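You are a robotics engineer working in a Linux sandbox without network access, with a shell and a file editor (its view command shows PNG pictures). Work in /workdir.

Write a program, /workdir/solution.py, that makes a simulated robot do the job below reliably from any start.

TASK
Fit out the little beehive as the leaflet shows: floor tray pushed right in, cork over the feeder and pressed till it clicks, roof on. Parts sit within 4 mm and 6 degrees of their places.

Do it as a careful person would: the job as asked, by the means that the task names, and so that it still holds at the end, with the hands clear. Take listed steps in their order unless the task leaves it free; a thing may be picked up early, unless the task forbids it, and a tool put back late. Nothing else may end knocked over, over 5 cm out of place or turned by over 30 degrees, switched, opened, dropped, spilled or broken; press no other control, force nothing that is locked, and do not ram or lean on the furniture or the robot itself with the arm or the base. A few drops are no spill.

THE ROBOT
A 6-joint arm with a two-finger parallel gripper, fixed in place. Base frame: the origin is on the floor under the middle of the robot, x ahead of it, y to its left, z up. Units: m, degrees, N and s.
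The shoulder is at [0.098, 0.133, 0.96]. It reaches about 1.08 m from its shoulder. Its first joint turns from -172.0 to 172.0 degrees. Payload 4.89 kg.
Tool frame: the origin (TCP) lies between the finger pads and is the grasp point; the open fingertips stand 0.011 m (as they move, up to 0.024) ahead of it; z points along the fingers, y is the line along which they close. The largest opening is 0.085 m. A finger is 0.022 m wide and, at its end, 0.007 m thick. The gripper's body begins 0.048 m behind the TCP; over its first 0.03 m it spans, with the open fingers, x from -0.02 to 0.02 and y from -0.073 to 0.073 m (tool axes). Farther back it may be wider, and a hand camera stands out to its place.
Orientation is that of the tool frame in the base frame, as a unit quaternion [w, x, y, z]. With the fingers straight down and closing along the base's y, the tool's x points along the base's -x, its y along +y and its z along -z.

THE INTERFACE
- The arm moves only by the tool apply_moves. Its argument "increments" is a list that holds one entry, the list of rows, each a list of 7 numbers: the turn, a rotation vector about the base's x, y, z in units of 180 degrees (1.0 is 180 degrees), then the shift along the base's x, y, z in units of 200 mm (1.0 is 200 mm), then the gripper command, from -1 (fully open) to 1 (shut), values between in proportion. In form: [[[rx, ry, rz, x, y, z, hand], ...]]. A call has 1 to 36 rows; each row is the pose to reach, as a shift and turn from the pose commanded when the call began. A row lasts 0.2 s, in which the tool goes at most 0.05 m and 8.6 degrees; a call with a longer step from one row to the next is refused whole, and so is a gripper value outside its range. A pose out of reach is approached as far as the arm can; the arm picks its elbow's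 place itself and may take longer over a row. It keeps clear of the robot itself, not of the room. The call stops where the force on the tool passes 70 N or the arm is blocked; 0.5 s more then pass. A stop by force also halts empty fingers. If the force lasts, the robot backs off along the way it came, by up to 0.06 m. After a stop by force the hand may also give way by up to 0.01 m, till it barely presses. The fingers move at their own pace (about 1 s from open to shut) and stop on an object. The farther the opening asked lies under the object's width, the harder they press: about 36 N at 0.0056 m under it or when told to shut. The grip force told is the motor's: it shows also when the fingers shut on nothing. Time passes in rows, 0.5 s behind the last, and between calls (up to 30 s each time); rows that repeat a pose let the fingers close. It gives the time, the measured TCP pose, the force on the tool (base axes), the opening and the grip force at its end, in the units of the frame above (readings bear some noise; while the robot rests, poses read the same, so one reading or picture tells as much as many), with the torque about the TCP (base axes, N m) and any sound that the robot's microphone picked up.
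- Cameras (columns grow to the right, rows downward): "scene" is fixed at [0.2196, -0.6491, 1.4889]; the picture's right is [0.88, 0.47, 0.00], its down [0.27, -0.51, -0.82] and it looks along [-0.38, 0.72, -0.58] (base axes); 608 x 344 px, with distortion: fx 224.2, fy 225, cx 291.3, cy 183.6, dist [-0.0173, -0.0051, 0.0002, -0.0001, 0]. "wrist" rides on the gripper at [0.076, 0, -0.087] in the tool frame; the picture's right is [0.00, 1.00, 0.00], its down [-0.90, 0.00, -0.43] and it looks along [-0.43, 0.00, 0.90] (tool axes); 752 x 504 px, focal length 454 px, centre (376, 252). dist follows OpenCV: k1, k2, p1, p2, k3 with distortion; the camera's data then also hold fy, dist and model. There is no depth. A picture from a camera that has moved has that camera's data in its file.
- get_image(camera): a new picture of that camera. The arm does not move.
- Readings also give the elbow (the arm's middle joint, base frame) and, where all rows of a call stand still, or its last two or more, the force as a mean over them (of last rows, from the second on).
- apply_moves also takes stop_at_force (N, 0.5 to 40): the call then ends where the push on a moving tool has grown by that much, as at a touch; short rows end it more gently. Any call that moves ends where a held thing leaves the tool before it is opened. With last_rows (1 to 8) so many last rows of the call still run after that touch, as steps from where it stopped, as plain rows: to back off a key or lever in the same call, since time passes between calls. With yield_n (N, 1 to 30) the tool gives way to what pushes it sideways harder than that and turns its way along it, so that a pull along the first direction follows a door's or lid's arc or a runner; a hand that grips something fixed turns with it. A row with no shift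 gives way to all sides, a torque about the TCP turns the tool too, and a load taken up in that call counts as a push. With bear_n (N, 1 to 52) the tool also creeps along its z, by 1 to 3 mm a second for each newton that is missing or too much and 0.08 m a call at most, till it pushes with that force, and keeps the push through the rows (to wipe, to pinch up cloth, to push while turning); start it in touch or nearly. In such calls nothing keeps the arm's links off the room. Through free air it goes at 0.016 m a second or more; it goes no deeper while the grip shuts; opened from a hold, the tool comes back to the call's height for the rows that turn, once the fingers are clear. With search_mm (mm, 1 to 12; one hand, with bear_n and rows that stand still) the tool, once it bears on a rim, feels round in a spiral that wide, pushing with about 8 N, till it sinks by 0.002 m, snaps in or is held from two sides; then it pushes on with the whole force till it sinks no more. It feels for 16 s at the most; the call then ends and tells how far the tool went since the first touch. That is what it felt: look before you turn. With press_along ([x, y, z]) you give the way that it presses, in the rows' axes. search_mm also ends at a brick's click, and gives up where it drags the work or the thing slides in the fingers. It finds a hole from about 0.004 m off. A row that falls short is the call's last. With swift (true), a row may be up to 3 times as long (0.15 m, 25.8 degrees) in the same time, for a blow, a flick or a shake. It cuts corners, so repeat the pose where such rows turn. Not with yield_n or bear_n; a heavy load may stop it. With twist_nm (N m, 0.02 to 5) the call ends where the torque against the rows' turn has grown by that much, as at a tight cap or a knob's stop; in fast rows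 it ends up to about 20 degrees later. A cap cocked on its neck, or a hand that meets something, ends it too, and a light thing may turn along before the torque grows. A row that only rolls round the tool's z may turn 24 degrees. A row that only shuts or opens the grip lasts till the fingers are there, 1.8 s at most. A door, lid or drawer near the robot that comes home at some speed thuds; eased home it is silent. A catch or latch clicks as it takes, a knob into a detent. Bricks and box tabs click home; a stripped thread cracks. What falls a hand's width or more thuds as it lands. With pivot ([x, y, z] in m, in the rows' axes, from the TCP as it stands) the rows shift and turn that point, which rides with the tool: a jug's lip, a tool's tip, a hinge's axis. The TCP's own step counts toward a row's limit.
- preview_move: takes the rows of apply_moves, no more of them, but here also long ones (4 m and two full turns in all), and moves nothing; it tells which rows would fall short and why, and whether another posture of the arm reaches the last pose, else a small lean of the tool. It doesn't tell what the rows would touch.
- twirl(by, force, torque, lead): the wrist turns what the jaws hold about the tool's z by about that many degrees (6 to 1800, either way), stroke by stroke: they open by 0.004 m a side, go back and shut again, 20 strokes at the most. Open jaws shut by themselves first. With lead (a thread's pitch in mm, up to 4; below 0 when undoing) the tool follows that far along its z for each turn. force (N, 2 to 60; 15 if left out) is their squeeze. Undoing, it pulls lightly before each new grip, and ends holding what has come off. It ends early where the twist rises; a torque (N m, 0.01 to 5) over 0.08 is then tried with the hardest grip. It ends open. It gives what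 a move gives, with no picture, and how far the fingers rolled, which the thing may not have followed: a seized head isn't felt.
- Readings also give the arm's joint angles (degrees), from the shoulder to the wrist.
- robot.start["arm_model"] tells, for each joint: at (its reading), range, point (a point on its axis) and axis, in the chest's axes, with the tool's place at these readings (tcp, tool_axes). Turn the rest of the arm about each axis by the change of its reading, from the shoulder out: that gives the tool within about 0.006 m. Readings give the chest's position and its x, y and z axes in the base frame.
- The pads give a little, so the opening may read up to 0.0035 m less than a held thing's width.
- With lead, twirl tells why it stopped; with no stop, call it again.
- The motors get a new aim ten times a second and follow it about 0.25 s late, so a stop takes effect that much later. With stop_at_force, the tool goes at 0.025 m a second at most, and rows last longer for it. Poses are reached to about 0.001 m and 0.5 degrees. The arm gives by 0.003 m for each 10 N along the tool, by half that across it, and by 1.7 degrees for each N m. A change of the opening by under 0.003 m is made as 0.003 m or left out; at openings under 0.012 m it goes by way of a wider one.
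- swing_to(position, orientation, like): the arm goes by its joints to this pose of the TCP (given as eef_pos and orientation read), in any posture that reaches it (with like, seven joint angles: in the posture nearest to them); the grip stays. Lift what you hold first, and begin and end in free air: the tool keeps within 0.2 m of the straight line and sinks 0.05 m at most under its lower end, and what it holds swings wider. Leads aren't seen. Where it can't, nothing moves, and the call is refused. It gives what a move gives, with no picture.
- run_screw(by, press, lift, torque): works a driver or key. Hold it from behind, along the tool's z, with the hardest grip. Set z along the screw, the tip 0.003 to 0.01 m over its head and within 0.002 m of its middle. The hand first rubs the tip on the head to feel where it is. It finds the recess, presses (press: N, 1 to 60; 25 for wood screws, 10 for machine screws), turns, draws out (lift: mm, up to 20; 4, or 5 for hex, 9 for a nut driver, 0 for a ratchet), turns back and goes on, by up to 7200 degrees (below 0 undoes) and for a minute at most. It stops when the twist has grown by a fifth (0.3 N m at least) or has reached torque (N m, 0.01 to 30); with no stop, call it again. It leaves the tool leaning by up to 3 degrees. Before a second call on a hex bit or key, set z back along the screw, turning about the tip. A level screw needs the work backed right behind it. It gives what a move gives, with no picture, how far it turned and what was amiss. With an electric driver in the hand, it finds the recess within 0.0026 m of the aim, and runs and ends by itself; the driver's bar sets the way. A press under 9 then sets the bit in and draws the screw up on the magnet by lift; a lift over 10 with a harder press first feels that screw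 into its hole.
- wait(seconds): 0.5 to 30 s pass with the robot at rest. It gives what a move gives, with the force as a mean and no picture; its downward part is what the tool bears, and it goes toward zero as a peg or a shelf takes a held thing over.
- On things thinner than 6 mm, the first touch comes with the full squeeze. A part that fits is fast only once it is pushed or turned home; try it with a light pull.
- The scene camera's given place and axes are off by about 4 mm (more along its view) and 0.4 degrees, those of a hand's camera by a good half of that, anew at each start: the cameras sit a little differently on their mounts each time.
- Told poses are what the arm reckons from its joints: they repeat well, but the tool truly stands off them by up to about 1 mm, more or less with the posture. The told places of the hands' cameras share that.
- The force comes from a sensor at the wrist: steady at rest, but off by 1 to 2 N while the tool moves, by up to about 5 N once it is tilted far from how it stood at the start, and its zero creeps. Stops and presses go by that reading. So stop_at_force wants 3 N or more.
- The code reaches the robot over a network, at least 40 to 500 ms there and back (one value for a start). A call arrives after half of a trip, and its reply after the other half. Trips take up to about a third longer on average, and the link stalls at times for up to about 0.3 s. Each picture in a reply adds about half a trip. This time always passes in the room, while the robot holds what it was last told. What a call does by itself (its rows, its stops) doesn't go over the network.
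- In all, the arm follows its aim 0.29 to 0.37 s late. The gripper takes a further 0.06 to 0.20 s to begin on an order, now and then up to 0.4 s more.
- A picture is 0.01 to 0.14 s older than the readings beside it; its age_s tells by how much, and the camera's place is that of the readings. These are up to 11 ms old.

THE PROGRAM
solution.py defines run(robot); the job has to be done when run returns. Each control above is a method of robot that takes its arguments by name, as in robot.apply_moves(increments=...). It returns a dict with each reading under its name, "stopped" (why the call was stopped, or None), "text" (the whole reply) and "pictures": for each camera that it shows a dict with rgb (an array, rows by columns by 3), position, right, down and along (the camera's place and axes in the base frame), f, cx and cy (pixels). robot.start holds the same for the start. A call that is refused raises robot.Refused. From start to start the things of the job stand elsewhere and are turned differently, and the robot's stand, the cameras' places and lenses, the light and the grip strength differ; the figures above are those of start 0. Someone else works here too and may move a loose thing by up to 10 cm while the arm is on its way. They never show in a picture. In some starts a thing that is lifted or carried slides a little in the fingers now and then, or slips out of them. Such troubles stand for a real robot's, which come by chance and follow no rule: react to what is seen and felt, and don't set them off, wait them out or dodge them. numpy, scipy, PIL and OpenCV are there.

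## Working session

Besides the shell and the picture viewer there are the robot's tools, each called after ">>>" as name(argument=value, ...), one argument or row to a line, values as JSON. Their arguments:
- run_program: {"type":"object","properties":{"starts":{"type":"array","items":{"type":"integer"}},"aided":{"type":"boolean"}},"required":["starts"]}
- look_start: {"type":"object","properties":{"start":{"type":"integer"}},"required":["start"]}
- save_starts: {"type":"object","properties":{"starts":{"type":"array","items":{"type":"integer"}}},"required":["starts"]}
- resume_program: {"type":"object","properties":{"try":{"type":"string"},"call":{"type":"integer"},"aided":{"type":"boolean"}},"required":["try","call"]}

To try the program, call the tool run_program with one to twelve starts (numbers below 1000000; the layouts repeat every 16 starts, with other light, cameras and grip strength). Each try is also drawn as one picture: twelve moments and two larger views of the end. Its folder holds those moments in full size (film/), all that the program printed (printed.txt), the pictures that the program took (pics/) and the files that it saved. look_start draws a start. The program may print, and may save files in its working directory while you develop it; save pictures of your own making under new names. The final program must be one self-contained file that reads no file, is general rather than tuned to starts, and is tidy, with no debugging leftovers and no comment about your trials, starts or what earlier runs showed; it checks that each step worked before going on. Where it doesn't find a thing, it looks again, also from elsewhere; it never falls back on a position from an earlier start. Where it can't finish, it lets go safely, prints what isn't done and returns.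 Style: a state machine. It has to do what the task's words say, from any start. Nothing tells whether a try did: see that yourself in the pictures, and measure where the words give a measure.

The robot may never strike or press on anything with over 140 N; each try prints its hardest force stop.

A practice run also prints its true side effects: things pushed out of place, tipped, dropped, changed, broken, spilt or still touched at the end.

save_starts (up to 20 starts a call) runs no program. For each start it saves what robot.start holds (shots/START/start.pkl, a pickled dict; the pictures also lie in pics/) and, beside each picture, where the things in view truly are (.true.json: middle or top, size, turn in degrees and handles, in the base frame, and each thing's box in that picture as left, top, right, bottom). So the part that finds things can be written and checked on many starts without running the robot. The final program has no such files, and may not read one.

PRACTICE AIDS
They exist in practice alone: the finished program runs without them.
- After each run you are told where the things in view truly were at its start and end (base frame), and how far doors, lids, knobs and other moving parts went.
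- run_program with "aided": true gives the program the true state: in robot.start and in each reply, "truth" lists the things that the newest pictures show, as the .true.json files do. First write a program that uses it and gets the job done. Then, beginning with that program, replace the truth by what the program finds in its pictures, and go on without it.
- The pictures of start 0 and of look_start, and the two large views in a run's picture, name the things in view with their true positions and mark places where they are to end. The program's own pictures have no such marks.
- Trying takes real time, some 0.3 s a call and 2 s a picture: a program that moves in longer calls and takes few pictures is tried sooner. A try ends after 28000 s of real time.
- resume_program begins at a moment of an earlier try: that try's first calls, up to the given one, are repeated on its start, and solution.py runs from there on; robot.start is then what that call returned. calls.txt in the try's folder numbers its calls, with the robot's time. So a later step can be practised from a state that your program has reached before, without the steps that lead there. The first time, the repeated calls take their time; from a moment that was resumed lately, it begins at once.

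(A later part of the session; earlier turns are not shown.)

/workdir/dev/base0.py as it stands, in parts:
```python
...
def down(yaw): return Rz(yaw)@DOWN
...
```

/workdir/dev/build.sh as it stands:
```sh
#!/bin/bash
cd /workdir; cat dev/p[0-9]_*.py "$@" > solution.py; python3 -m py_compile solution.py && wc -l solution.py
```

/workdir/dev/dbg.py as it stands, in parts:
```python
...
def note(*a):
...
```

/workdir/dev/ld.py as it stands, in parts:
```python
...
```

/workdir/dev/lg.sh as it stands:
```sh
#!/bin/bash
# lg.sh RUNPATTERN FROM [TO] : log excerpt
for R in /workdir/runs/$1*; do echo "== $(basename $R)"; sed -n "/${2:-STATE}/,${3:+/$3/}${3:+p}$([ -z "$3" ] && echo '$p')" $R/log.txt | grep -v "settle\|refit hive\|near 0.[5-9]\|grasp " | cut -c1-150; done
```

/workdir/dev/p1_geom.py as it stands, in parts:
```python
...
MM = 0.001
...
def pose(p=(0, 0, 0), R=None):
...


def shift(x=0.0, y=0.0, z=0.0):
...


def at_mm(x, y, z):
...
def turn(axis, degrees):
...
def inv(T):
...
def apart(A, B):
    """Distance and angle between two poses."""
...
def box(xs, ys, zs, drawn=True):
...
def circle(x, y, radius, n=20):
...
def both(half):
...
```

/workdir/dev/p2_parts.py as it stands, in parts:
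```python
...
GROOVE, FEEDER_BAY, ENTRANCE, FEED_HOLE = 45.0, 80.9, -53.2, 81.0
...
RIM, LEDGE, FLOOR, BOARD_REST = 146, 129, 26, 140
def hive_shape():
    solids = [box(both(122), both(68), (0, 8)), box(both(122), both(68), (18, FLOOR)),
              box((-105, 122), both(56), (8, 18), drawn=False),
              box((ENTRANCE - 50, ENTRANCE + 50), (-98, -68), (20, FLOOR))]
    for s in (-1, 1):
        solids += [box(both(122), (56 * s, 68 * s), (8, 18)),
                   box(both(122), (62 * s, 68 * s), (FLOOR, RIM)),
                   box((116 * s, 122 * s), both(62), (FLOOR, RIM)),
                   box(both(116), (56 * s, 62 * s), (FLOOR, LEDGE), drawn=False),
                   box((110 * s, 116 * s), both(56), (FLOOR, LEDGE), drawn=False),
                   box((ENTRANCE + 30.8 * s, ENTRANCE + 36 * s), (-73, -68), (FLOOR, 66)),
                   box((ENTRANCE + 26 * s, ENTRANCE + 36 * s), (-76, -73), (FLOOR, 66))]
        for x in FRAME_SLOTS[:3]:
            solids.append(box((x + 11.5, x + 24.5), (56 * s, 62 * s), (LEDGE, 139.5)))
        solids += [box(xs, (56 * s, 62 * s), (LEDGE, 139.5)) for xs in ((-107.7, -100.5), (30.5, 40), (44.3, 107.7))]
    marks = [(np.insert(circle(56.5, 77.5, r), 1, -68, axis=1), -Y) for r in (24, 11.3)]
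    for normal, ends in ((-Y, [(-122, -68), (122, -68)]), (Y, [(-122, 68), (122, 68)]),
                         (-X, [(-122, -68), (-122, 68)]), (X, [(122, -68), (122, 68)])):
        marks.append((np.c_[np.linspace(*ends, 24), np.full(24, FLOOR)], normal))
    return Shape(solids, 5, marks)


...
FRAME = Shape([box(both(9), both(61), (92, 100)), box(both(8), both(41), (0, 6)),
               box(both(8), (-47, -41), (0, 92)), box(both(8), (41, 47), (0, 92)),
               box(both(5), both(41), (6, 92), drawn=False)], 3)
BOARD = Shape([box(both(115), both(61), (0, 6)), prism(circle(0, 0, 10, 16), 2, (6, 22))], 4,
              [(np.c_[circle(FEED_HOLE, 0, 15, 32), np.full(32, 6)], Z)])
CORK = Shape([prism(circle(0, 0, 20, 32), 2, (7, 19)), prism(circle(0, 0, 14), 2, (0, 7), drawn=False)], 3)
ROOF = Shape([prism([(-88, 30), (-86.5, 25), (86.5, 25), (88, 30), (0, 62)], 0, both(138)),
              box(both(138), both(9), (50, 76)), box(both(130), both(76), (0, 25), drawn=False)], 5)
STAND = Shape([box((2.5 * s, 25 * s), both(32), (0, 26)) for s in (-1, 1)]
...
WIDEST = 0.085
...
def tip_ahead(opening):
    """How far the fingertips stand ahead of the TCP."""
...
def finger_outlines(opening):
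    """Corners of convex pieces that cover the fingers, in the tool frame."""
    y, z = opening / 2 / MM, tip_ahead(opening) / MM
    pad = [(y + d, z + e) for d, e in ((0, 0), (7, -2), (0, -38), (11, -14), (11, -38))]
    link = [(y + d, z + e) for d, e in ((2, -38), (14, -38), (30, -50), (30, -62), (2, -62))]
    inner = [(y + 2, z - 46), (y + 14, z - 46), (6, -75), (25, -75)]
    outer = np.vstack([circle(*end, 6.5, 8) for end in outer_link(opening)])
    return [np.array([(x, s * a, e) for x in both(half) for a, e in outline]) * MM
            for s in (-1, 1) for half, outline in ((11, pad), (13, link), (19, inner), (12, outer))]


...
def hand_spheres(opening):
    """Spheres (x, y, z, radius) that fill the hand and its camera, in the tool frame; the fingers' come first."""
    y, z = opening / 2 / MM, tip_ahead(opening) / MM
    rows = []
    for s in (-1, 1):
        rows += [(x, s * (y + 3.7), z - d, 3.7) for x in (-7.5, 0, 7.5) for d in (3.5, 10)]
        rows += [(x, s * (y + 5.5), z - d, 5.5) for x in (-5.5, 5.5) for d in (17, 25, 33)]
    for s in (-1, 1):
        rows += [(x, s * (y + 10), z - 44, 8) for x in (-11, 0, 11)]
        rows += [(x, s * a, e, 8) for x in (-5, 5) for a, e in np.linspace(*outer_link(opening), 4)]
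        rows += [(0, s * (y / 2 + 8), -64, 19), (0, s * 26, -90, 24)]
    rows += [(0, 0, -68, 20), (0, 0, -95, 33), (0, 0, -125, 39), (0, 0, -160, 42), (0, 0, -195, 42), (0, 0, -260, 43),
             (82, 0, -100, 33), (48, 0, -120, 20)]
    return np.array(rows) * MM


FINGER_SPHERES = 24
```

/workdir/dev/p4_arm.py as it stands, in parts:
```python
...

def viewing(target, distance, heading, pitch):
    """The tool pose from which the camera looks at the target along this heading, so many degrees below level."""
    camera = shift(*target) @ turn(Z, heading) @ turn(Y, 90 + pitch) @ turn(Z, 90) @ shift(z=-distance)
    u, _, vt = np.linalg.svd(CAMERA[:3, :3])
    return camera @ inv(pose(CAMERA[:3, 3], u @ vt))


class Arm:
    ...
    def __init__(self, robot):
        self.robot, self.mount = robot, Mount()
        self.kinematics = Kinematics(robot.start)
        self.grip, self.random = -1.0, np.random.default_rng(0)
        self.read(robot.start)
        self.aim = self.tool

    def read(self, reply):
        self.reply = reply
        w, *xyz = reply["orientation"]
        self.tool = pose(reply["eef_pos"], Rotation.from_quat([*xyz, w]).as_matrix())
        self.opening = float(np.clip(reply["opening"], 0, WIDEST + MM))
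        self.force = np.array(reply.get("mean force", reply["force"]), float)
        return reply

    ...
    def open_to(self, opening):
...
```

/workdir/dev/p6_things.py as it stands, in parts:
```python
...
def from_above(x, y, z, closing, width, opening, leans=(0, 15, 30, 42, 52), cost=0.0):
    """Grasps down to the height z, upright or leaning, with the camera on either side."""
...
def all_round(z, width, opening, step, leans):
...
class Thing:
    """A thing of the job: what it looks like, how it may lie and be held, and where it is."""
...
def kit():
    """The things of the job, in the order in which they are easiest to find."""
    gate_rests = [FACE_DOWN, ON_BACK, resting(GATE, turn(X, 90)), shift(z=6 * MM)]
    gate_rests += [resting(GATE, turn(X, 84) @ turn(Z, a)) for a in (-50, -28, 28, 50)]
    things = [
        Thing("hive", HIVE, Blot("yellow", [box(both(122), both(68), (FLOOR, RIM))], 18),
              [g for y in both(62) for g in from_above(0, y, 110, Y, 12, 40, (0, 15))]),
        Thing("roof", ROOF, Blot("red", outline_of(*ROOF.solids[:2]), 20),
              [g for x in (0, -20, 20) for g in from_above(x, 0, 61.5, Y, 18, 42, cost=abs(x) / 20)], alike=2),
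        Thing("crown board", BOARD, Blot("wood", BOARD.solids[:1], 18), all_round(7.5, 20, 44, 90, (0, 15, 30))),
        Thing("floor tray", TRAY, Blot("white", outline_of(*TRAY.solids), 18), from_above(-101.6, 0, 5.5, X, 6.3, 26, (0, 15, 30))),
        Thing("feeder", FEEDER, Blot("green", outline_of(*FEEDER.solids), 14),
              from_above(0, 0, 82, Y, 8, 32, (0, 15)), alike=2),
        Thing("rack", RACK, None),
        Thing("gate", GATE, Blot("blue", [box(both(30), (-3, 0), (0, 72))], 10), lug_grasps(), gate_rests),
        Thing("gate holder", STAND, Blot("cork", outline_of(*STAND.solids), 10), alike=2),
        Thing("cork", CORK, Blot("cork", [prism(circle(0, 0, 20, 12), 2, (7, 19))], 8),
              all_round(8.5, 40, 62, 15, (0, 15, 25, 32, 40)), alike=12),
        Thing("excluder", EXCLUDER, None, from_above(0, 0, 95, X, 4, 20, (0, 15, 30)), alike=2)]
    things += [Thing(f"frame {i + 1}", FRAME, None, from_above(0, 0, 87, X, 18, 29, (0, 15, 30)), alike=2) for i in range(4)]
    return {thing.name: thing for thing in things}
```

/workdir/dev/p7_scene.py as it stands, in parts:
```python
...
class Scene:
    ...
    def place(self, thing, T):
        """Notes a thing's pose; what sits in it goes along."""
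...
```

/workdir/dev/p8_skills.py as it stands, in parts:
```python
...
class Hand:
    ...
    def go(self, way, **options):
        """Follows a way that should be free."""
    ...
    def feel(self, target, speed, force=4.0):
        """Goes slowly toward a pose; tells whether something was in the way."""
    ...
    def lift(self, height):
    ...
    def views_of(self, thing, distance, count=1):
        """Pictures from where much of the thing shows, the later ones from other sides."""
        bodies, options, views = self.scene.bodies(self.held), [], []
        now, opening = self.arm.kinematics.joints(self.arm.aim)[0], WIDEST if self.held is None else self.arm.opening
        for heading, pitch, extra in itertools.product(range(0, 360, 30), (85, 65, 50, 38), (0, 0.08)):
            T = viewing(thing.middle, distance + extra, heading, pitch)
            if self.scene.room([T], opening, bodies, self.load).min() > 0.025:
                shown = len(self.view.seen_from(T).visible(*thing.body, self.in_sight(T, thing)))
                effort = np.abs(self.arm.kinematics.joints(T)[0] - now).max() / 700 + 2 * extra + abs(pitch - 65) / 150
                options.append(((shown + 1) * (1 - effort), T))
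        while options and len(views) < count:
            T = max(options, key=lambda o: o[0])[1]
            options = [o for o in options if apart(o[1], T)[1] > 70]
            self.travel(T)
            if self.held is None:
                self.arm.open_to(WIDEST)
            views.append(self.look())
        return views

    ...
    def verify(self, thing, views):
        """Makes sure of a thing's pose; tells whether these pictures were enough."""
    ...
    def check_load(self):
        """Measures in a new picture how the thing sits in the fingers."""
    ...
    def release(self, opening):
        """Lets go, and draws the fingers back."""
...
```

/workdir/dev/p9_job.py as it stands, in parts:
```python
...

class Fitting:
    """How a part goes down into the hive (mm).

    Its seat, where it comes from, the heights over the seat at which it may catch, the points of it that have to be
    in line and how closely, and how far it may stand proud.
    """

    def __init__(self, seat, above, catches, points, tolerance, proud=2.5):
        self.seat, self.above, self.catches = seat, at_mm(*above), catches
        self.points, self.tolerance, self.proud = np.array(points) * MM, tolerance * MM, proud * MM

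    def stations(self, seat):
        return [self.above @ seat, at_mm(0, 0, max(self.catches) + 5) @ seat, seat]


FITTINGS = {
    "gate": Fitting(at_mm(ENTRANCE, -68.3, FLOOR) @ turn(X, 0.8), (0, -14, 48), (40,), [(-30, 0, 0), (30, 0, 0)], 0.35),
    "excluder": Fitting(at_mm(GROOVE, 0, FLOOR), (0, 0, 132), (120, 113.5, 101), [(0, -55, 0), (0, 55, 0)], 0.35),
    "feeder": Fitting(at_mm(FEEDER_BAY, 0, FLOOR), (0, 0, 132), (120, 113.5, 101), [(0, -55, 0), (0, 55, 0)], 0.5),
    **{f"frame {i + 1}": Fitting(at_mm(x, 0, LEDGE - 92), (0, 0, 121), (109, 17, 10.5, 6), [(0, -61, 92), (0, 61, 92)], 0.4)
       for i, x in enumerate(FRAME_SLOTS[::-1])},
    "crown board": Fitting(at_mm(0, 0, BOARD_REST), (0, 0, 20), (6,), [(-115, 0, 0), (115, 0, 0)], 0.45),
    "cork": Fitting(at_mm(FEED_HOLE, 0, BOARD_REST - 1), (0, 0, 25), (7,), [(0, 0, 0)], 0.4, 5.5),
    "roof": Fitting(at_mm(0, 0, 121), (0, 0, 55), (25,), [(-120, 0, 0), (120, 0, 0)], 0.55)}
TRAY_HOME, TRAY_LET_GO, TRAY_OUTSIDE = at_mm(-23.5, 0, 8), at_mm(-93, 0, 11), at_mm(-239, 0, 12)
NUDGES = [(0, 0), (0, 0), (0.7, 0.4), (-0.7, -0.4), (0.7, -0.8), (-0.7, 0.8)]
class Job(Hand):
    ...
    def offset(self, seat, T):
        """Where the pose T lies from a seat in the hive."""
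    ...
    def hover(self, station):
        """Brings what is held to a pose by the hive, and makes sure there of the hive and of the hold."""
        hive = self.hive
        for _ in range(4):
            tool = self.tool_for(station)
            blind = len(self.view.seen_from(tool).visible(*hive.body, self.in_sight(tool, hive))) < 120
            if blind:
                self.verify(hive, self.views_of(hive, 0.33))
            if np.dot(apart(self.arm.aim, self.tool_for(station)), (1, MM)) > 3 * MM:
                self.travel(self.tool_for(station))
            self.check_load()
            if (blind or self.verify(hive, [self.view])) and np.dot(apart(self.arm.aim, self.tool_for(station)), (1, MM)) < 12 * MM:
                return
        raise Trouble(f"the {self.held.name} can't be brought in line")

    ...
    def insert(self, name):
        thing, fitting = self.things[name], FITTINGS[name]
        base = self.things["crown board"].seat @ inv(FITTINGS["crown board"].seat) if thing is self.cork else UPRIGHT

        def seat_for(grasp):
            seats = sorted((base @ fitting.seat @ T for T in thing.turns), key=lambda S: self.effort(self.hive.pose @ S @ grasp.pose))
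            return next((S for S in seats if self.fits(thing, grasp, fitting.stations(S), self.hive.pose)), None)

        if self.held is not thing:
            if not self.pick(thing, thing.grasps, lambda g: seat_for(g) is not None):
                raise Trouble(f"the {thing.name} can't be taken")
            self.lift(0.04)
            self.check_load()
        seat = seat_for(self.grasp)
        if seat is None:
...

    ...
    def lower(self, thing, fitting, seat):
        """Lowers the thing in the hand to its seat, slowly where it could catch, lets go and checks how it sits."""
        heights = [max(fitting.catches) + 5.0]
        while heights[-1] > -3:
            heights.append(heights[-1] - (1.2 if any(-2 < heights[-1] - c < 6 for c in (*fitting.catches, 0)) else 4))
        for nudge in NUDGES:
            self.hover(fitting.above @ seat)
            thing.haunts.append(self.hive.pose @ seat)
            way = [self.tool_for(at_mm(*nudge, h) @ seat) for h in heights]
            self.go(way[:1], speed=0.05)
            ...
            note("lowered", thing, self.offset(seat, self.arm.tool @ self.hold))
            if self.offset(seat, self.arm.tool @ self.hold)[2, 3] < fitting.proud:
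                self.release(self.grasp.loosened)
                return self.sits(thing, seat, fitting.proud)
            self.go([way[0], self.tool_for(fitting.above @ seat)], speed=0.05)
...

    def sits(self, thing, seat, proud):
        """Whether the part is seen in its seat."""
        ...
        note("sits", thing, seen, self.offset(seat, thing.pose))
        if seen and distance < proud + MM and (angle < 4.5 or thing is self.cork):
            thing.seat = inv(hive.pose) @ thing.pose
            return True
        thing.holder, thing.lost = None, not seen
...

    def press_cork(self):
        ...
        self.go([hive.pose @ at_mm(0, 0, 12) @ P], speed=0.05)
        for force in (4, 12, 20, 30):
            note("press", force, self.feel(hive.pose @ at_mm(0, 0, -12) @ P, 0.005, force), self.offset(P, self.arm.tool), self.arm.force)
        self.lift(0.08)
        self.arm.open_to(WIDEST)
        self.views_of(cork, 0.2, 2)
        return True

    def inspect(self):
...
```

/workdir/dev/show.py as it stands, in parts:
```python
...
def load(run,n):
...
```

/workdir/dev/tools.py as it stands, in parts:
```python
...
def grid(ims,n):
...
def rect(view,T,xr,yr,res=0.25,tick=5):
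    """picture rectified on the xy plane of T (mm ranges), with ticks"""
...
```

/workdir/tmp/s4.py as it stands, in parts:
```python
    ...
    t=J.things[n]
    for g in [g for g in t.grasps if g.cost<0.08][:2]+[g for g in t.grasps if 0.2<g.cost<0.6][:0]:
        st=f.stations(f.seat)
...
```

>>> run_program(
  starts=[1],
  aided=true,
)

```text
start 1: the program ran to its end; ended at 381 s after 155 calls; force stops 0; side effects: none; picture: runs/016_start1/film.png
truly, at the start (base frame, m): hive body middle [0.69, 0.246, 0.813], turned -42.0 degrees; floor tray middle [0.418, 0.422, 0.754], turned -82.0 degrees; entrance gate middle [0.957, -0.17, 0.745], turned 42.0 degrees; queen excluder middle [0.874, -0.048, 0.803], turned -43.0 degrees; feeder middle [0.292, 0.615, 0.792], turned 101.0 degrees; comb frame middle [0.75, 0.067, 0.798], turned -43.0 degrees; comb frame middle [0.78, 0.039, 0.798], turned -43.0 degrees; comb frame middle [0.811, 0.01, 0.798], turned -43.0 degrees; comb frame middle [0.842, -0.018, 0.798], turned -43.0 degrees; crown board middle [0.587, 0.533, 0.751], turned -45.0 degrees; hive roof middle [0.972, 0.12, 0.778], turned -44.0 degrees; cork middle [1.065, -0.104, 0.75], turned 36.0 degrees
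truly, at the end (base frame, m): hive body middle [0.69, 0.245, 0.813], turned -42.0 degrees; entrance gate middle [0.606, 0.231, 0.802], turned -42.0 degrees; queen excluder middle [0.733, 0.227, 0.821], turned -42.0 degrees; feeder middle [0.761, 0.202, 0.818], turned 137.0 degrees; comb frame middle [0.75, 0.067, 0.798], turned -43.0 degrees; comb frame middle [0.781, 0.038, 0.798], turned -43.0 degrees; comb frame middle [0.812, 0.01, 0.798], turned -43.0 degrees; comb frame middle [0.843, -0.019, 0.798], turned -43.0 degrees; crown board middle [0.587, 0.533, 0.751], turned -45.0 degrees; hive roof middle [0.972, 0.12, 0.778], turned -44.0 degrees; cork middle [1.065, -0.104, 0.75], turned 36.0 degrees; frame holder middle [0.812, 0.009, 0.754], turned -43.0 degrees; leaflet middle [0.847, 0.584, 0.873], turned -52.0 degrees; gate holder middle [0.958, -0.074, 0.753], turned 45.0 degrees
While trying to put the feeder in: the fingers missed the feeder.
While trying to put the frame 1 in: the frame 1 can't be taken.
While trying to put the frame 1 in: the frame 1 can't be taken.
While trying to put the frame 1 in: the frame 1 can't be taken.
While trying to put the frame 1 in: the frame 1 can't be taken.
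While trying to put the frame 1 in: the frame 1 can't be taken.
While trying to put the frame 1 in: the frame 1 can't be taken.
Not done: put the frame 1 in; put the frame 2 in; put the frame 3 in; put the frame 4 in; put the crown board in; put the cork in; press the cork till it clicks; put the roof on; check the hive
```

```bash
cd /workdir; dev/lg.sh 016 "STATE put the frame 1" | grep -v "refit frame\|grip frame"
```

```text
== 016_start1
#150 v40 t370 STATE put the frame 1 in
#150 v40 t370 TROUBLE the frame 1 can't be taken
#151 v40 t373 STATE put the frame 1 in
#151 v40 t373 TROUBLE the frame 1 can't be taken
#152 v40 t374 STATE put the frame 1 in
#152 v40 t374 TROUBLE the frame 1 can't be taken
#153 v40 t376 STATE put the frame 1 in
#153 v40 t376 TROUBLE the frame 1 can't be taken
#154 v40 t377 STATE put the frame 1 in
#154 v40 t377 TROUBLE the frame 1 can't be taken
#155 v40 t379 STATE put the frame 1 in
#155 v40 t379 TROUBLE the frame 1 can't be taken
```

```bash
cd /workdir; python3 - <<'E'
def sub(f,a,b):
    s=open(f).read(); assert a in s,(f,a); open(f,'w').write(s.replace(a,b))
sub('dev/p9_job.py','''            thing.seat = inv(hive.pose) @ thing.pose
            return True''','''            thing.seat = inv(hive.pose) @ thing.pose if thing.shape in (BOARD, CORK) else seat
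            return True''')
sub('dev/p6_things.py','from_above(0, 0, 87, X, 18, 29,','from_above(0, 0, 88.5, X, 18, 29,')
E
dev/build.sh dev/dbg.py; python3 tmp/s4.py | grep frame; grep "lowered\|sits\|tray \|settle" runs/016_start1/log.txt | cut -c1-110
```

```text
1724 solution.py
frame 1 True [   1.3   24.7 1000. ] [   5.5   19.4 1000. ]
frame 1 True [   1.3   24.7 1000. ] [   5.5   19.4 1000. ]
frame 2 True [   4.2   24.7 1000. ] [   5.5   25.1 1000. ]
frame 2 True [   4.2   24.7 1000. ] [   5.5   25.1 1000. ]
frame 3 True [   4.2   22.7 1000. ] [   5.5   25.1 1000. ]
frame 3 True [   4.2   22.7 1000. ] [   5.5   25.1 1000. ]
frame 4 True [   1.9   15.7 1000. ] [   5.5   25.1 1000. ]
frame 4 True [   1.9   15.7 1000. ] [   5.5   25.1 1000. ]
#23 v10 t70 STATE put the floor tray in
#23 v10 t70 grasp floor tray [-101.6 0.0 30.0|127.3 -127.3 0.0] 0 [0.   0.   0.09]
#26 v11 t79 refit floor tray [0.3 -0.0 -0.1|0.0 0.0 -0.0] 0.7829 171
#28 v11 t84 settle 1 [0.333 0.343 0.115]
#31 v12 t89 grip floor tray 0.0069 25.9 [-0.11 -0.46  1.01]
#36 v14 t102 hold floor tray 0.7774 95 [-0.2 -0.1 1.1|0.3 -0.5 0.1]
#43 v14 t114 settle 6 [0.099 0.067 0.778]
#45 v14 t124 tray in [-0.0 -0.3 0.1|-0.1 -0.1 -0.0]
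#47 v14 t128 STATE push the floor tray home
#55 v16 t151 refit floor tray [0.4 -0.3 -1.1|0.0 0.0 0.0] 0.8508 74
#55 v16 t151 tray home -0.0003868 True [-0.0 -0.3 -1.1|0.0 0.0 0.0]
#59 v17 t164 settle 0 [0.53  0.279 0.067]
#75 v21 t208 settle 0 [0.474 0.182 0.373]
#85 v23 t230 settle 3 [0.203 0.043 0.603]
#86 v23 t235 lowered gate [0.2 0.4 0.1|0.0 0.2 0.1]
#89 v24 t240 sits gate True [0.1 0.7 -0.5|0.3 0.0 -0.2]
#93 v25 t248 settle 0 [0.189 0.093 0.042]
#105 v28 t270 settle 4 [0.2   0.123 0.165]
#106 v28 t273 lowered excluder [0.2 0.0 109.8|0.1 0.1 0.0]
#109 v29 t277 settle 0 [0.29  0.088 0.203]
#110 v29 t281 lowered excluder [0.2 0.3 110.0|0.1 0.1 -0.0]
#116 v30 t289 settle 3 [0.064 0.294 0.101]
#118 v30 t301 lowered excluder [1.1 0.2 0.4|-0.2 -0.0 0.1]
#121 v31 t305 sits excluder True [-0.6 0.1 0.2|0.0 -0.1 -0.1]
#125 v32 t315 settle 0 [0.35  0.014 0.344]
#137 v36 t337 settle 0 [0.427 0.021 0.543]
#145 v39 t355 settle 0 [0.223 0.132 0.319]
#147 v39 t366 lowered feeder [-0.2 -0.8 0.6|-0.1 -0.0 -0.0]
#150 v40 t370 sits feeder True [-0.7 -0.3 -0.5|0.1 -0.1 -0.0]
```

>>> run_program(
  starts=[1],
  aided=true,
)

```text
start 1: the program ran to its end; ended at 1414 s after 600 calls; force stops 0; side effects: nuc roof is still touched; picture: runs/017_start1/film.png
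truly, at the start (base frame, m): hive body middle [0.69, 0.246, 0.813], turned -42.0 degrees; floor tray middle [0.418, 0.422, 0.754], turned -82.0 degrees; entrance gate middle [0.957, -0.17, 0.745], turned 42.0 degrees; queen excluder middle [0.874, -0.048, 0.803], turned -43.0 degrees; feeder middle [0.292, 0.615, 0.792], turned 101.0 degrees; comb frame middle [0.75, 0.067, 0.798], turned -43.0 degrees; comb frame middle [0.78, 0.039, 0.798], turned -43.0 degrees; comb frame middle [0.811, 0.01, 0.798], turned -43.0 degrees; comb frame middle [0.842, -0.018, 0.798], turned -43.0 degrees; crown board middle [0.587, 0.533, 0.751], turned -45.0 degrees; hive roof middle [0.972, 0.12, 0.778], turned -44.0 degrees; cork middle [1.065, -0.104, 0.75], turned 36.0 degrees
truly, at the end (base frame, m): hive body middle [0.69, 0.245, 0.813], turned -42.0 degrees; entrance gate middle [0.606, 0.231, 0.802], turned -42.0 degrees; crown board middle [0.701, 0.257, 0.89], turned -42.0 degrees; hive roof middle [0.511, -0.08, 1.046], turned -10.0 degrees; frame holder middle [0.813, 0.009, 0.754], turned -43.0 degrees
While trying to put the frame 4 in: the frame 4 doesn't go in.
While trying to put the roof on: the hive isn't to be seen.
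While trying to put the roof on: the hive isn't to be seen.
While trying to put the roof on: the hive isn't to be seen.
While trying to put the roof on: the hive isn't to be seen.
While trying to put the roof on: the hive isn't to be seen.
While trying to put the roof on: the hive isn't to be seen.
Not done: put the roof on; check the hive
```

```bash
cd /workdir; dev/lg.sh 017 "STATE put the frame 1" | grep -v "refit frame\|grip frame\|hold frame"
```

```text
== 017_start1
#128 v34 t323 STATE put the frame 1 in
#147 v38 t366 lowered frame 1 [-0.1 0.2 0.6|-0.1 0.2 0.2]
#150 v39 t370 sits frame 1 True [-0.1 -0.1 1.3|0.0 -0.0 0.2]
#150 v39 t370 STATE put the frame 2 in
#164 v43 t403 lowered frame 2 [0.2 -0.3 0.4|-0.1 -0.2 0.1]
#167 v44 t407 sits frame 2 True [0.2 -0.7 1.5|0.0 0.0 0.0]
#167 v44 t407 STATE put the frame 3 in
#181 v48 t439 lowered frame 3 [0.6 0.6 17.6|0.0 -0.0 0.0]
#186 v49 t456 lowered frame 3 [-0.0 0.2 0.6|-0.2 0.0 0.1]
#189 v50 t460 sits frame 3 True [-0.0 -0.4 1.6|0.0 -0.0 0.2]
#189 v50 t460 STATE put the frame 4 in
#210 v54 t507 lowered frame 4 [0.6 0.6 3.4|0.2 0.1 -0.0]
#216 v55 t525 lowered frame 4 [0.8 0.7 3.5|0.1 0.1 -0.0]
#221 v56 t542 lowered frame 4 [0.6 0.3 2.8|-0.1 0.1 0.0]
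#227 v57 t560 lowered frame 4 [-0.2 -1.0 4.3|-0.1 -0.0 0.1]
#235 v58 t581 lowered frame 4 [1.0 -0.8 3.2|0.1 -0.0 0.0]
#243 v59 t602 lowered frame 4 [0.4 0.3 5.5|-0.1 -0.0 0.1]
#244 v59 t606 TROUBLE the frame 4 doesn't go in
#245 v59 t607 STATE put the frame 4 in
#252 v60 t626 lowered frame 4 [0.1 0.3 3.4|0.1 0.2 0.1]
#257 v61 t642 lowered frame 4 [0.5 0.3 3.2|0.1 0.2 0.1]
#263 v62 t661 lowered frame 4 [0.9 0.9 3.4|0.1 -0.0 -0.0]
#269 v63 t679 lowered frame 4 [-0.2 -0.1 4.9|-0.1 0.0 0.0]
#286 v64 t715 lowered frame 4 [-0.3 -1.0 7.6|-0.3 0.1 -0.2]
#303 v65 t752 lowered frame 4 [0.8 1.1 -0.4|0.2 -0.5 -0.1]
#306 v66 t756 sits frame 4 True [0.5 -0.4 0.6|-0.2 0.1 -0.0]
#306 v66 t756 STATE put the crown board in
#309 v67 t762 refit crown board [0.0 -0.1 0.0|-0.0 -0.0 0.0] 0.7836 277
#313 v68 t770 grip crown board 0.0219 26 [-0.57 -0.35  1.6 ]
#315 v69 t772 hold crown board 0.8802 181 [0.4 -0.2 0.3|0.1 -0.1 -0.0]
#317 v70 t778 hold crown board 0.8991 180 [-0.1 -0.3 -0.2|-0.0 -0.0 -0.1]
#319 v70 t783 lowered crown board [0.0 0.2 -0.8|0.0 -0.0 0.0]
#324 v71 t792 refit crown board [0.1 0.2 -0.8|-0.1 -0.1 0.0] 0.8715 260
#324 v71 t792 sits crown board True [0.1 0.2 -0.8|-0.1 -0.1 0.0]
#324 v71 t792 STATE put the cork in
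#327 v72 t799 refit cork [0.1 0.8 0.3|-0.1 0.0 -0.2] 0.9106 54
#331 v73 t807 grip cork 0.0393 25.9 [-0.76 -1.07  1.52]
#333 v74 t809 hold cork 0.8469 36 [-0.4 0.4 0.8|0.3 -0.8 -0.2]
#337 v76 t821 hold cork 0.8709 34 [0.1 0.3 -0.7|-0.1 0.2 -0.0]
#340 v76 t828 lowered cork [0.3 -0.1 2.1|-0.1 0.0 -0.2]
#343 v77 t832 refit cork [0.5 -0.5 0.8|-0.1 -0.1 0.0] 0.9203 54
#343 v77 t832 sits cork True [0.5 -0.5 0.8|-0.1 -0.1 0.0]
#343 v77 t832 STATE press the cork till it clicks
#348 v78 t843 press 4 True [0.2 -0.2 -1.4|0.0 -0.2 -0.1] [-0.9 -1.3  2.2]
#349 v78 t846 press 12 True [0.1 -0.1 -1.4|0.0 -0.2 -0.1] [-0.8 -0.8  2.6]
#350 v78 t849    reply stopped in row 12: the force on the tool changed by as much as was asked; the commanded pose now lies on the row's line, as far
#350 v78 t849 press 20 True [0.2 0.6 -0.2|0.1 -0.1 -0.2] [ 0.2 -1.3  3.5]
#351 v78 t853 press 30 False [0.0 0.4 -0.0|-0.3 -0.1 -0.2] [-5.  -1.7 26.4]
#357 v80 t864 STATE put the roof on
#360 v81 t872 refit roof [0.9 0.0 -0.4|-0.0 0.0 0.0] 0.7647 190
#365 v82 t881 grip roof 0.0201 25.2 [-0.46 -1.77  1.63]
#367 v83 t883 hold roof 0.8865 137 [-0.8 1.2 0.5|0.4 -0.0 -0.2]
#405 v102 t971 TROUBLE the hive isn't to be seen
#406 v102 t974 STATE put the roof on
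#444 v121 t1059 TROUBLE the hive isn't to be seen
#445 v121 t1062 STATE put the roof on
#483 v140 t1147 TROUBLE the hive isn't to be seen
#484 v140 t1150 STATE put the roof on
#522 v159 t1235 TROUBLE the hive isn't to be seen
#523 v159 t1238 STATE put the roof on
#561 v178 t1323 TROUBLE the hive isn't to be seen
#562 v178 t1326 STATE put the roof on
#600 v197 t1411 TROUBLE the hive isn't to be seen
```

```bash
cd /workdir
grep -n -i "click\|sound\|heard" runs/017_start1/replies.txt | cut -c1-200; grep "#350" runs/017_start1/log.txt | cut -c1-400;  grep -A14 "^349 \|^350 " runs/017_start1/replies.txt | grep -i "stop\|force\|eef_pos" | cut -c1-260; sed -n '/hold roof/,$p' runs/017_start1/log.txt | head -5; python3 dev/show.py 017_start1 54 79 83 84
```

```text
3314:heard: snap
#350 v78 t849    reply stopped in row 12: the force on the tool changed by as much as was asked; the commanded pose now lies on the row's line, as far along as the tool got [ 0.2 -1.3  3.5] {'heard': 'snap'}
#350 v78 t849 press 20 True [0.2 0.6 -0.2|0.1 -0.1 -0.2] [ 0.2 -1.3  3.5]
eef_pos: [0.7613, 0.2026, 0.9225]
force: [0.2, -1.3, 3.5]
gripper_force: 16.1
stopped in row 12: the force on the tool changed by as much as was asked; the commanded pose now lies on the row's line, as far along as the tool got
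eef_pos: [0.7611, 0.2024, 0.9223]
force: [-5.0, -1.7, 26.4]
gripper_force: 16.0
eef_pos: [0.761, 0.2026, 0.9907]
#367 v83 t883 hold roof 0.8865 137 [-0.8 1.2 0.5|0.4 -0.0 -0.2]
#369 v84 t890 refit hive [0.0 0.0 -0.0|0.0 -0.0 -0.0] 0 0
#405 v102 t971 TROUBLE the hive isn't to be seen
#406 v102 t974 STATE put the roof on
#408 v103 t978 refit hive [0.0 0.0 -0.0|0.0 -0.0 -0.0] 0 0
```

View /workdir/tmp/o.png

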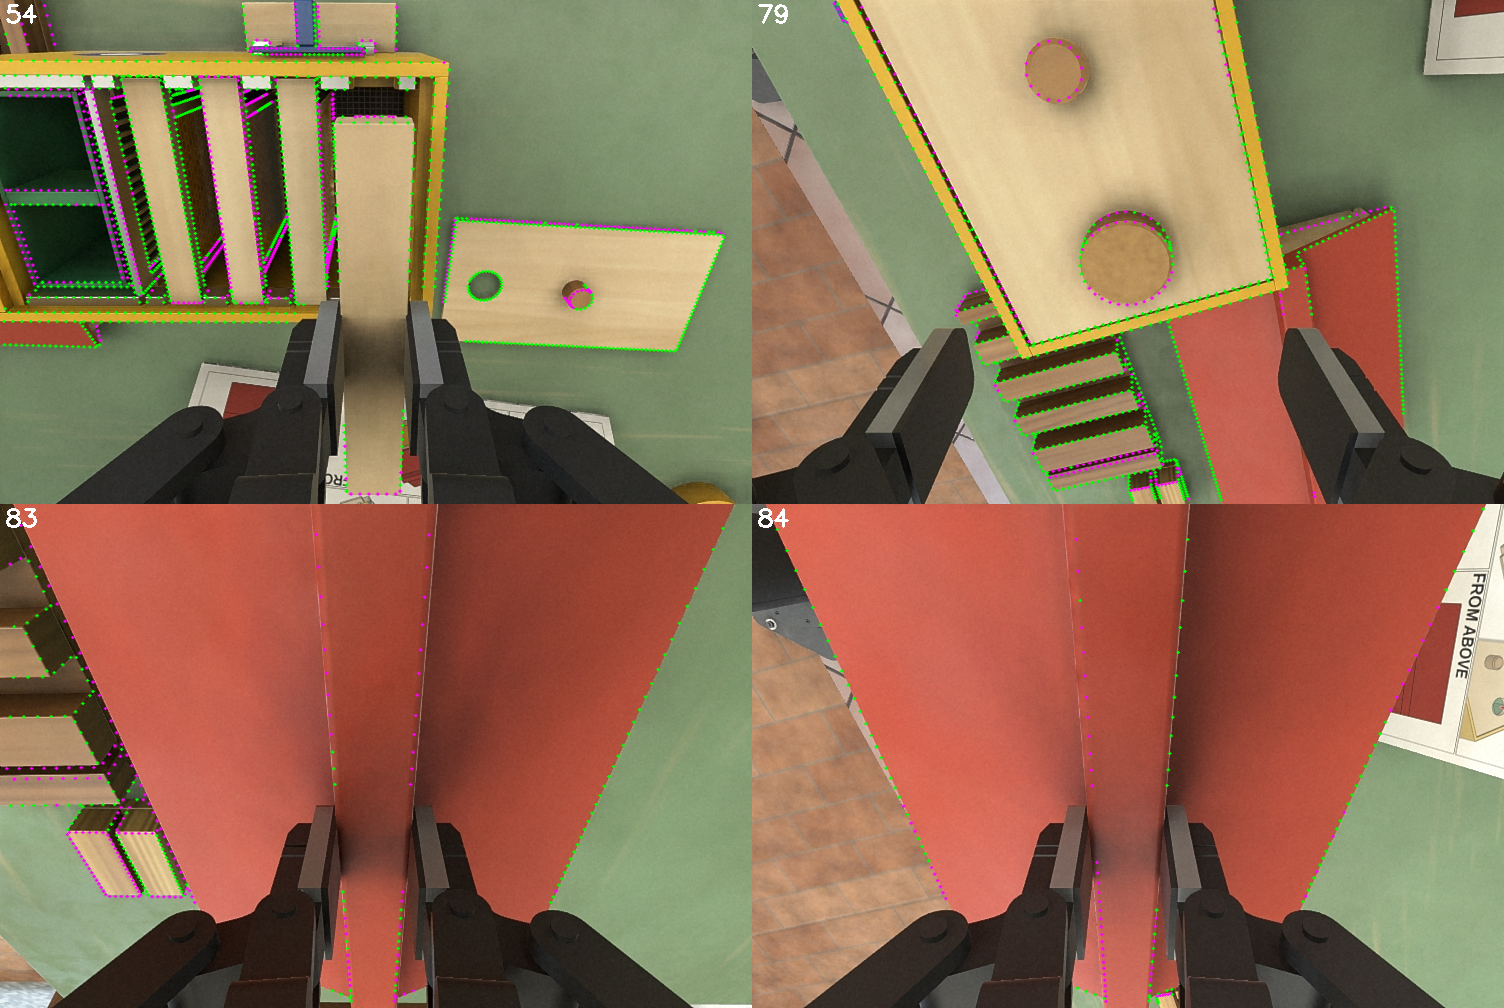

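```bash
cd /workdir; cat > tmp/g4.py <<'E'
import sys,time; sys.argv=['x']
exec(open('/workdir/dev/show.py').read().split("if __name__")[0])
R='017_start1'; v=load(R,83); ims=[]
for x in (11,7):
    T=v.tool@shift(x*MM,v.opening/2,tip_ahead(v.opening))@pose(R=np.array([Y,Z,X]).T)
    ims.append(rect(v,T,(-5,45),(-62,6),0.1,5))
v=load(R,54); H=v.d['state']['poses']['hive']
ims.append(rect(v,H@at_mm(0,0,140),(-130,-90),(-68,0),0.1,5))
sv(grid(ims,3))
E
python3 tmp/g4.py
```

```text
(no output)
```

View /workdir/tmp/o.png

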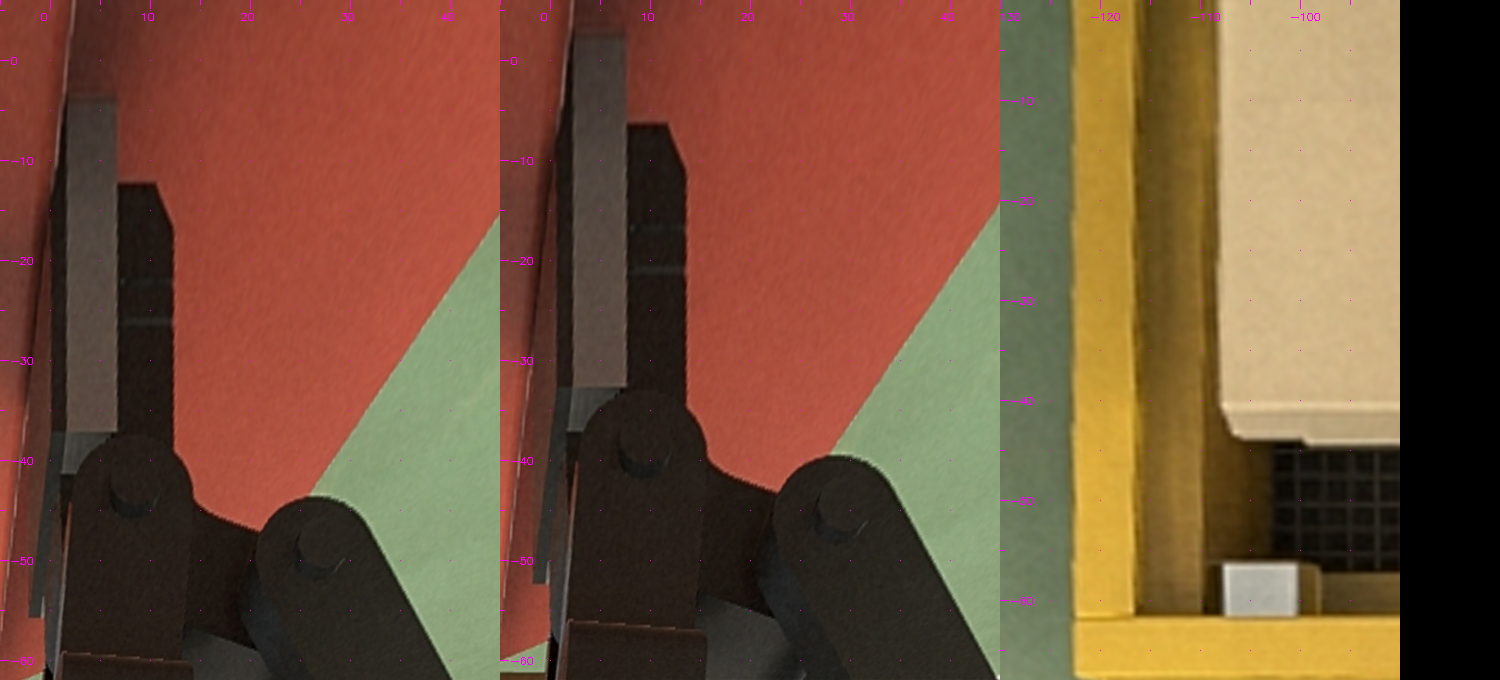

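```bash
cd /workdir; cat > dev/ed.py <<'E'
def sub(f,a,b):
    f='/workdir/dev/'+f; s=open(f).read(); assert a in s,(f,a); assert s.count(a)==1,(f,a,s.count(a)); open(f,'w').write(s.replace(a,b))
def between(f,a,b,new):
    f='/workdir/dev/'+f; s=open(f).read(); i=s.index(a); j=s.index(b,i) if b else len(s); open(f,'w').write(s[:i]+new+s[j:])
E
python3 - <<'E'
exec(open('/workdir/dev/ed.py').read())
sub('p2_parts.py','''        rows += [(x, s * (y + 3.7), z - d, 3.7) for x in (-7.5, 0, 7.5) for d in (3.5, 10)]
        rows += [(x, s * (y + 5.5), z - d, 5.5) for x in (-5.5, 5.5) for d in (17, 25, 33)]
''','''        rows += [(x, s * (y + 3.7), z - d, 3.7) for x in both(7.5) for d in (3.5, 10, 17, 25, 33)]
        rows += [(x, s * (y + out), z - d, r) for x in both(3.5)
                 for out, d, r in ((3.7, 3.5, 3.7), (9.5, 10, 3.8), (8.8, 17, 6), (10, 25, 7.5), (12, 33, 8.5))]
''')
sub('p2_parts.py','FINGER_SPHERES = 24','FINGER_SPHERES = 40')
sub('p2_parts.py','((0, 0), (7, -2), (0, -38), (11, -14), (11, -38))','((0, 0), (7, -2), (0, -38), (13, -9), (13, -38))')
sub('p2_parts.py','box((110 * s, 116 * s), both(56), (FLOOR, LEDGE), drawn=False)','box((110 * s, 116 * s), both(62), (FLOOR, BOARD_REST), drawn=False)')
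sub('p2_parts.py','circle(0, 0, 10, 16)','circle(0, 0, 11, 16)')
sub('p2_parts.py','box(both(138), both(9), (50, 76))','box(both(138), both(9.7), (50, 76))')
sub('p6_things.py','from_above(x, 0, 61.5, Y, 18, 42','from_above(x, 0, 61, Y, 20, 42')
sub('p6_things.py','all_round(7.5, 20, 44','all_round(7.5, 22, 44')
sub('p6_things.py','''    things += [Thing(f"frame {i + 1}", FRAME, None, from_above(0, 0, 88.5, X, 18, 29, (0, 15, 30)), alike=2) for i in range(4)]''',
'''    bar_grasps = [g for z in (87, 90.5, 93.5) for g in from_above(0, 0, z, X, 18, 29, (0, 15, 30), (z - 87) / 40)]
    things += [Thing(f"frame {i + 1}", FRAME, None, bar_grasps, alike=2) for i in range(4)]''')
sub('p4_arm.py','''        self.force = np.array(''','''        self.clicked |= any(sound in str(reply.get("heard")) for sound in ("snap", "click"))
        self.force = np.array(''')
sub('p4_arm.py','self.grip, self.random = -1.0, np.random.default_rng(0)','self.grip, self.clicked, self.random = -1.0, False, np.random.default_rng(0)')
between('p9_job.py','class Fitting:','FITTINGS','''class Fitting:
    """How a part goes down into the hive (mm).

    Its seat, where it comes from, the heights over the seat at which it may catch, the points of it that have to be
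    in line and how closely, and how far over the seat it is let go where the fingers can't follow it down.
    """

    def __init__(self, seat, above, catches, points, tolerance, gap=0.0):
        self.seat, self.above, self.catches, self.gap = seat, at_mm(*above), catches, gap
        self.points, self.tolerance = np.array(points) * MM, tolerance * MM

    def stations(self, seat):
        return [self.above @ seat, at_mm(0, 0, max(self.catches) + 5) @ seat, at_mm(0, 0, self.gap) @ seat]

    def heights(self):
        """Heights over the seat for the way down, close together where the part could catch."""
        heights, end = [max(self.catches) + 5.0], self.gap or -3.5
        while heights[-1] > end:
            step = 1.2 if any(-2 < heights[-1] - c < 6 for c in (*self.catches, 0)) else 4
            heights.append(max(heights[-1] - step, end))
        return heights + heights[-1:]


''')
sub('p9_job.py','[(0, -61, 92), (0, 61, 92)], 0.4)','[(0, -61, 92), (0, 61, 92)], 0.4, 4)')
sub('p9_job.py','[(0, 0, 0)], 0.4, 5.5)','[(0, 0, 0)], 0.4)')
sub('p9_job.py','at_mm(FEED_HOLE, 0, BOARD_REST - 1), (0, 0, 25), (7,)','at_mm(FEED_HOLE, 0, BOARD_REST), (0, 0, 25), (6,)')
between('p9_job.py','        heights = [max(fitting.catches) + 5.0]','        for nudge in NUDGES:\n            self.hover(fitting','')
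sub('p9_job.py','for h in heights]','for h in fitting.heights()]')
sub('p9_job.py','''[2, 3] < fitting.proud:
                self.release(self.grasp.loosened)
                return self.sits(thing, seat, fitting.proud)''','''[2, 3] < (fitting.gap + 2.5) * MM:
                self.release(self.grasp.loosened)
                return self.sits(thing, seat)''')
sub('p9_job.py','def sits(self, thing, seat, proud)','def sits(self, thing, seat)')
sub('p9_job.py','distance < proud + MM and','distance < 3.5 * MM and')
sub('p9_job.py','''        for force in (4, 12, 20, 30):
            note("press", force, self.feel(hive.pose @ at_mm(0, 0, -12) @ P, 0.005, force), self.offset(P, self.arm.tool), self.arm.force)
        self.lift(0.08)
        self.arm.open_to(WIDEST)
        self.views_of(cork, 0.2, 2)
        return True
''','''        for force in (22, 34):
            self.feel(hive.pose @ at_mm(0, 0, -16) @ P, 0.005, force)
            note("press", force, self.offset(P, self.arm.tool), self.arm.force)
            if self.arm.clicked:
                break
        self.go([hive.pose @ at_mm(0, 0, 80) @ P], speed=0.06)
        self.arm.open_to(WIDEST)
        self.verify(hive, self.views_of(hive, 0.3, 2))
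        return self.arm.clicked
''')
sub('p9_job.py','''            self.lift(0.04)
            self.check_load()
''','''            self.arm.clicked &= thing is not self.cork
            self.lift(0.04)
            self.check_load()
''')
sub('p9_job.py','''            if blind:
                self.verify(hive, self.views_of(hive, 0.33))
''','''            if blind:
                known = hive.pose
                self.verify(hive, self.views_of(hive, 0.42))
                if np.all(np.less(apart(known, hive.pose), (1.5 * MM, 0.7))):
                    self.scene.place(hive, known)
''')
sub('p8_skills.py','''        for heading, pitch, extra in itertools.product(range(0, 360, 30), (85, 65, 50, 38), (0, 0.08)):
            T = viewing(thing.middle, distance + extra, heading, pitch)
''','''        glances = (0,) if self.held is None else (0, -29, 29)
        for heading, pitch, extra, glance in itertools.product(range(0, 360, 30), (85, 65, 50, 38), (0, 0.08), glances):
            T = viewing(thing.middle, distance + extra, heading, pitch, glance)
''')
sub('p4_arm.py','''def viewing(target, distance, heading, pitch):
    """The tool pose from which the camera looks at the target along this heading, so many degrees below level."""
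    camera = shift(*target) @ turn(Z, heading) @ turn(Y, 90 + pitch) @ turn(Z, 90) @ shift(z=-distance)
''','''def viewing(target, distance, heading, pitch, glance=0.0):
    """The tool pose from which the camera sees the target along this heading and pitch, glance degrees to its side."""
    camera = shift(*target) @ turn(Z, heading) @ turn(Y, 90 + pitch) @ turn(Z, 90) @ turn(Y, glance)
    camera = camera @ shift(*(-distance * turn(Y, -glance)[:3, 2]))
''')
E
python3 tmp/s4.py | grep "frame\|cork"; dev/build.sh dev/dbg.py;  export OMP_NUM_THREADS=1; sed -i "s/\[g for g in t.grasps if g.cost<0.08\]\[:2\]/[g for g in t.grasps if g.cost<0.2][::2]/" tmp/s4.py;  python3 tmp/s4.py | grep "frame"; (python3 tmp/p1.py 009_start0 008_start19 008_start25 008_start31 011_start1 > tmp/a.txt 2>&1 &  python3 tmp/p1.py 008_start2 008_start5 008_start22 008_start8 008_start13 > tmp/b.txt 2>&1; wait); cat tmp/a.txt tmp/b.txt | sed 's/ends \[.*\] \([0-9]*\) roof/ends \1 roof/' | cut -c1-150
```

```text
frame 1 False [  -1.1   27.2 1000. ] [   3.7   19.3 1000. ]
frame 1 False [  -1.1   27.2 1000. ] [   3.7   19.3 1000. ]
frame 2 True [   1.9   27.2 1000. ] [   3.7   23.6 1000. ]
frame 2 True [   1.9   27.2 1000. ] [   3.7   23.6 1000. ]
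frame 3 True [   2.    25.2 1000. ] [   3.7   23.6 1000. ]
frame 3 True [   2.    25.2 1000. ] [   3.7   23.6 1000. ]
frame 4 False [  -4.    18.2 1000. ] [   5.5   23.6 1000. ]
frame 4 False [  -4.    18.2 1000. ] [   5.5   23.6 1000. ]
cork True [   3.1   28.5 1000. ] [-1000. -1000. -1000.]
cork True [   3.1   28.5 1000. ] [-1000. -1000. -1000.]
1741 solution.py
frame 1 False [  -1.1   27.2 1000. ] [   3.7   19.3 1000. ]
frame 1 True [   0.9   30.7 1000. ] [   3.7   19.3 1000. ]
frame 1 True [   3.9   33.7 1000. ] [   5.1   19.4 1000. ]
frame 2 True [   1.9   27.2 1000. ] [   3.7   23.6 1000. ]
frame 2 True [   1.9   30.7 1000. ] [   3.7   26.1 1000. ]
frame 2 True [   3.9   33.7 1000. ] [   5.1   29.1 1000. ]
frame 3 True [   2.    25.2 1000. ] [   3.7   23.6 1000. ]
frame 3 True [   2.    27.7 1000. ] [   3.7   27.1 1000. ]
frame 3 True [   3.9   30.7 1000. ] [   5.1   30.1 1000. ]
frame 4 False [  -4.    18.2 1000. ] [   5.5   23.6 1000. ]
frame 4 False [  -2.1   21.7 1000. ] [   5.5   27.1 1000. ]
frame 4 False [   0.5   24.7 1000. ] [   5.5   30.1 1000. ]
009_start0 side [-8] ends 0 roof 0.0 cork 0.0 crown 0.0 floor 0.0 feede 0.0 exclu 0.0 frame 0.0 hive 0.0 suits False 1s
008_start19 side [] ends 8 roof 0.52 cork 0.0 crown 0.0 floor 0.0 feede 0.0 exclu 0.0 frame 0.0 hive 0.0 suits True 1s
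008_start25 side [] ends 1 roof 0.0 cork 0.0 crown 0.0 floor 0.0 feede 0.0 exclu 0.0 frame 0.0 hive 0.0 suits True 1s
008_start31 side [-12, -8, -4, 0] ends 0 roof 0.91 cork 0.26 crown 0.0 floor 0.0 feede 0.0 exclu 0.0 frame 0.0 hive 0.0 suits False 1s
011_start1 side [-16, -12, -8, -4, 0, 4, 8, 12, 20] ends 42 roof 0.26 cork 0.44 crown 0.0 floor 0.0 feede 0.0 exclu 0.0 frame 0.0 hive 0.0 suits True 
008_start2 side [-24, -20, -16, -12, -8, -4, 0, 4, 8, 12, 20, 28, 36, 44, 52, 60] ends 36 roof 0.0 cork 0.0 crown 0.0 floor 0.0 feede 0.0 exclu 0.0 fr
008_start5 side [] ends 26 roof 0.26 cork 0.0 crown 0.0 floor 0.0 feede 0.0 exclu 0.0 frame 0.0 hive 0.0 suits True 1s
008_start22 side [] ends 47 roof 0.26 cork 0.0 crown 0.0 floor 0.0 feede 0.0 exclu 0.0 frame 0.0 hive 0.0 suits False 1s
008_start8 side [] ends 75 roof 0.0 cork 0.0 crown 0.0 floor 0.0 feede 0.0 exclu 0.0 frame 0.0 hive 0.0 suits False 1s
008_start13 side [28, 36, 44, 52, 60, 68, 76] ends 30 roof 0.0 cork 0.0 crown 0.0 floor 0.0 feede 0.0 exclu 0.0 frame 0.0 hive 0.0 suits False 1s
```

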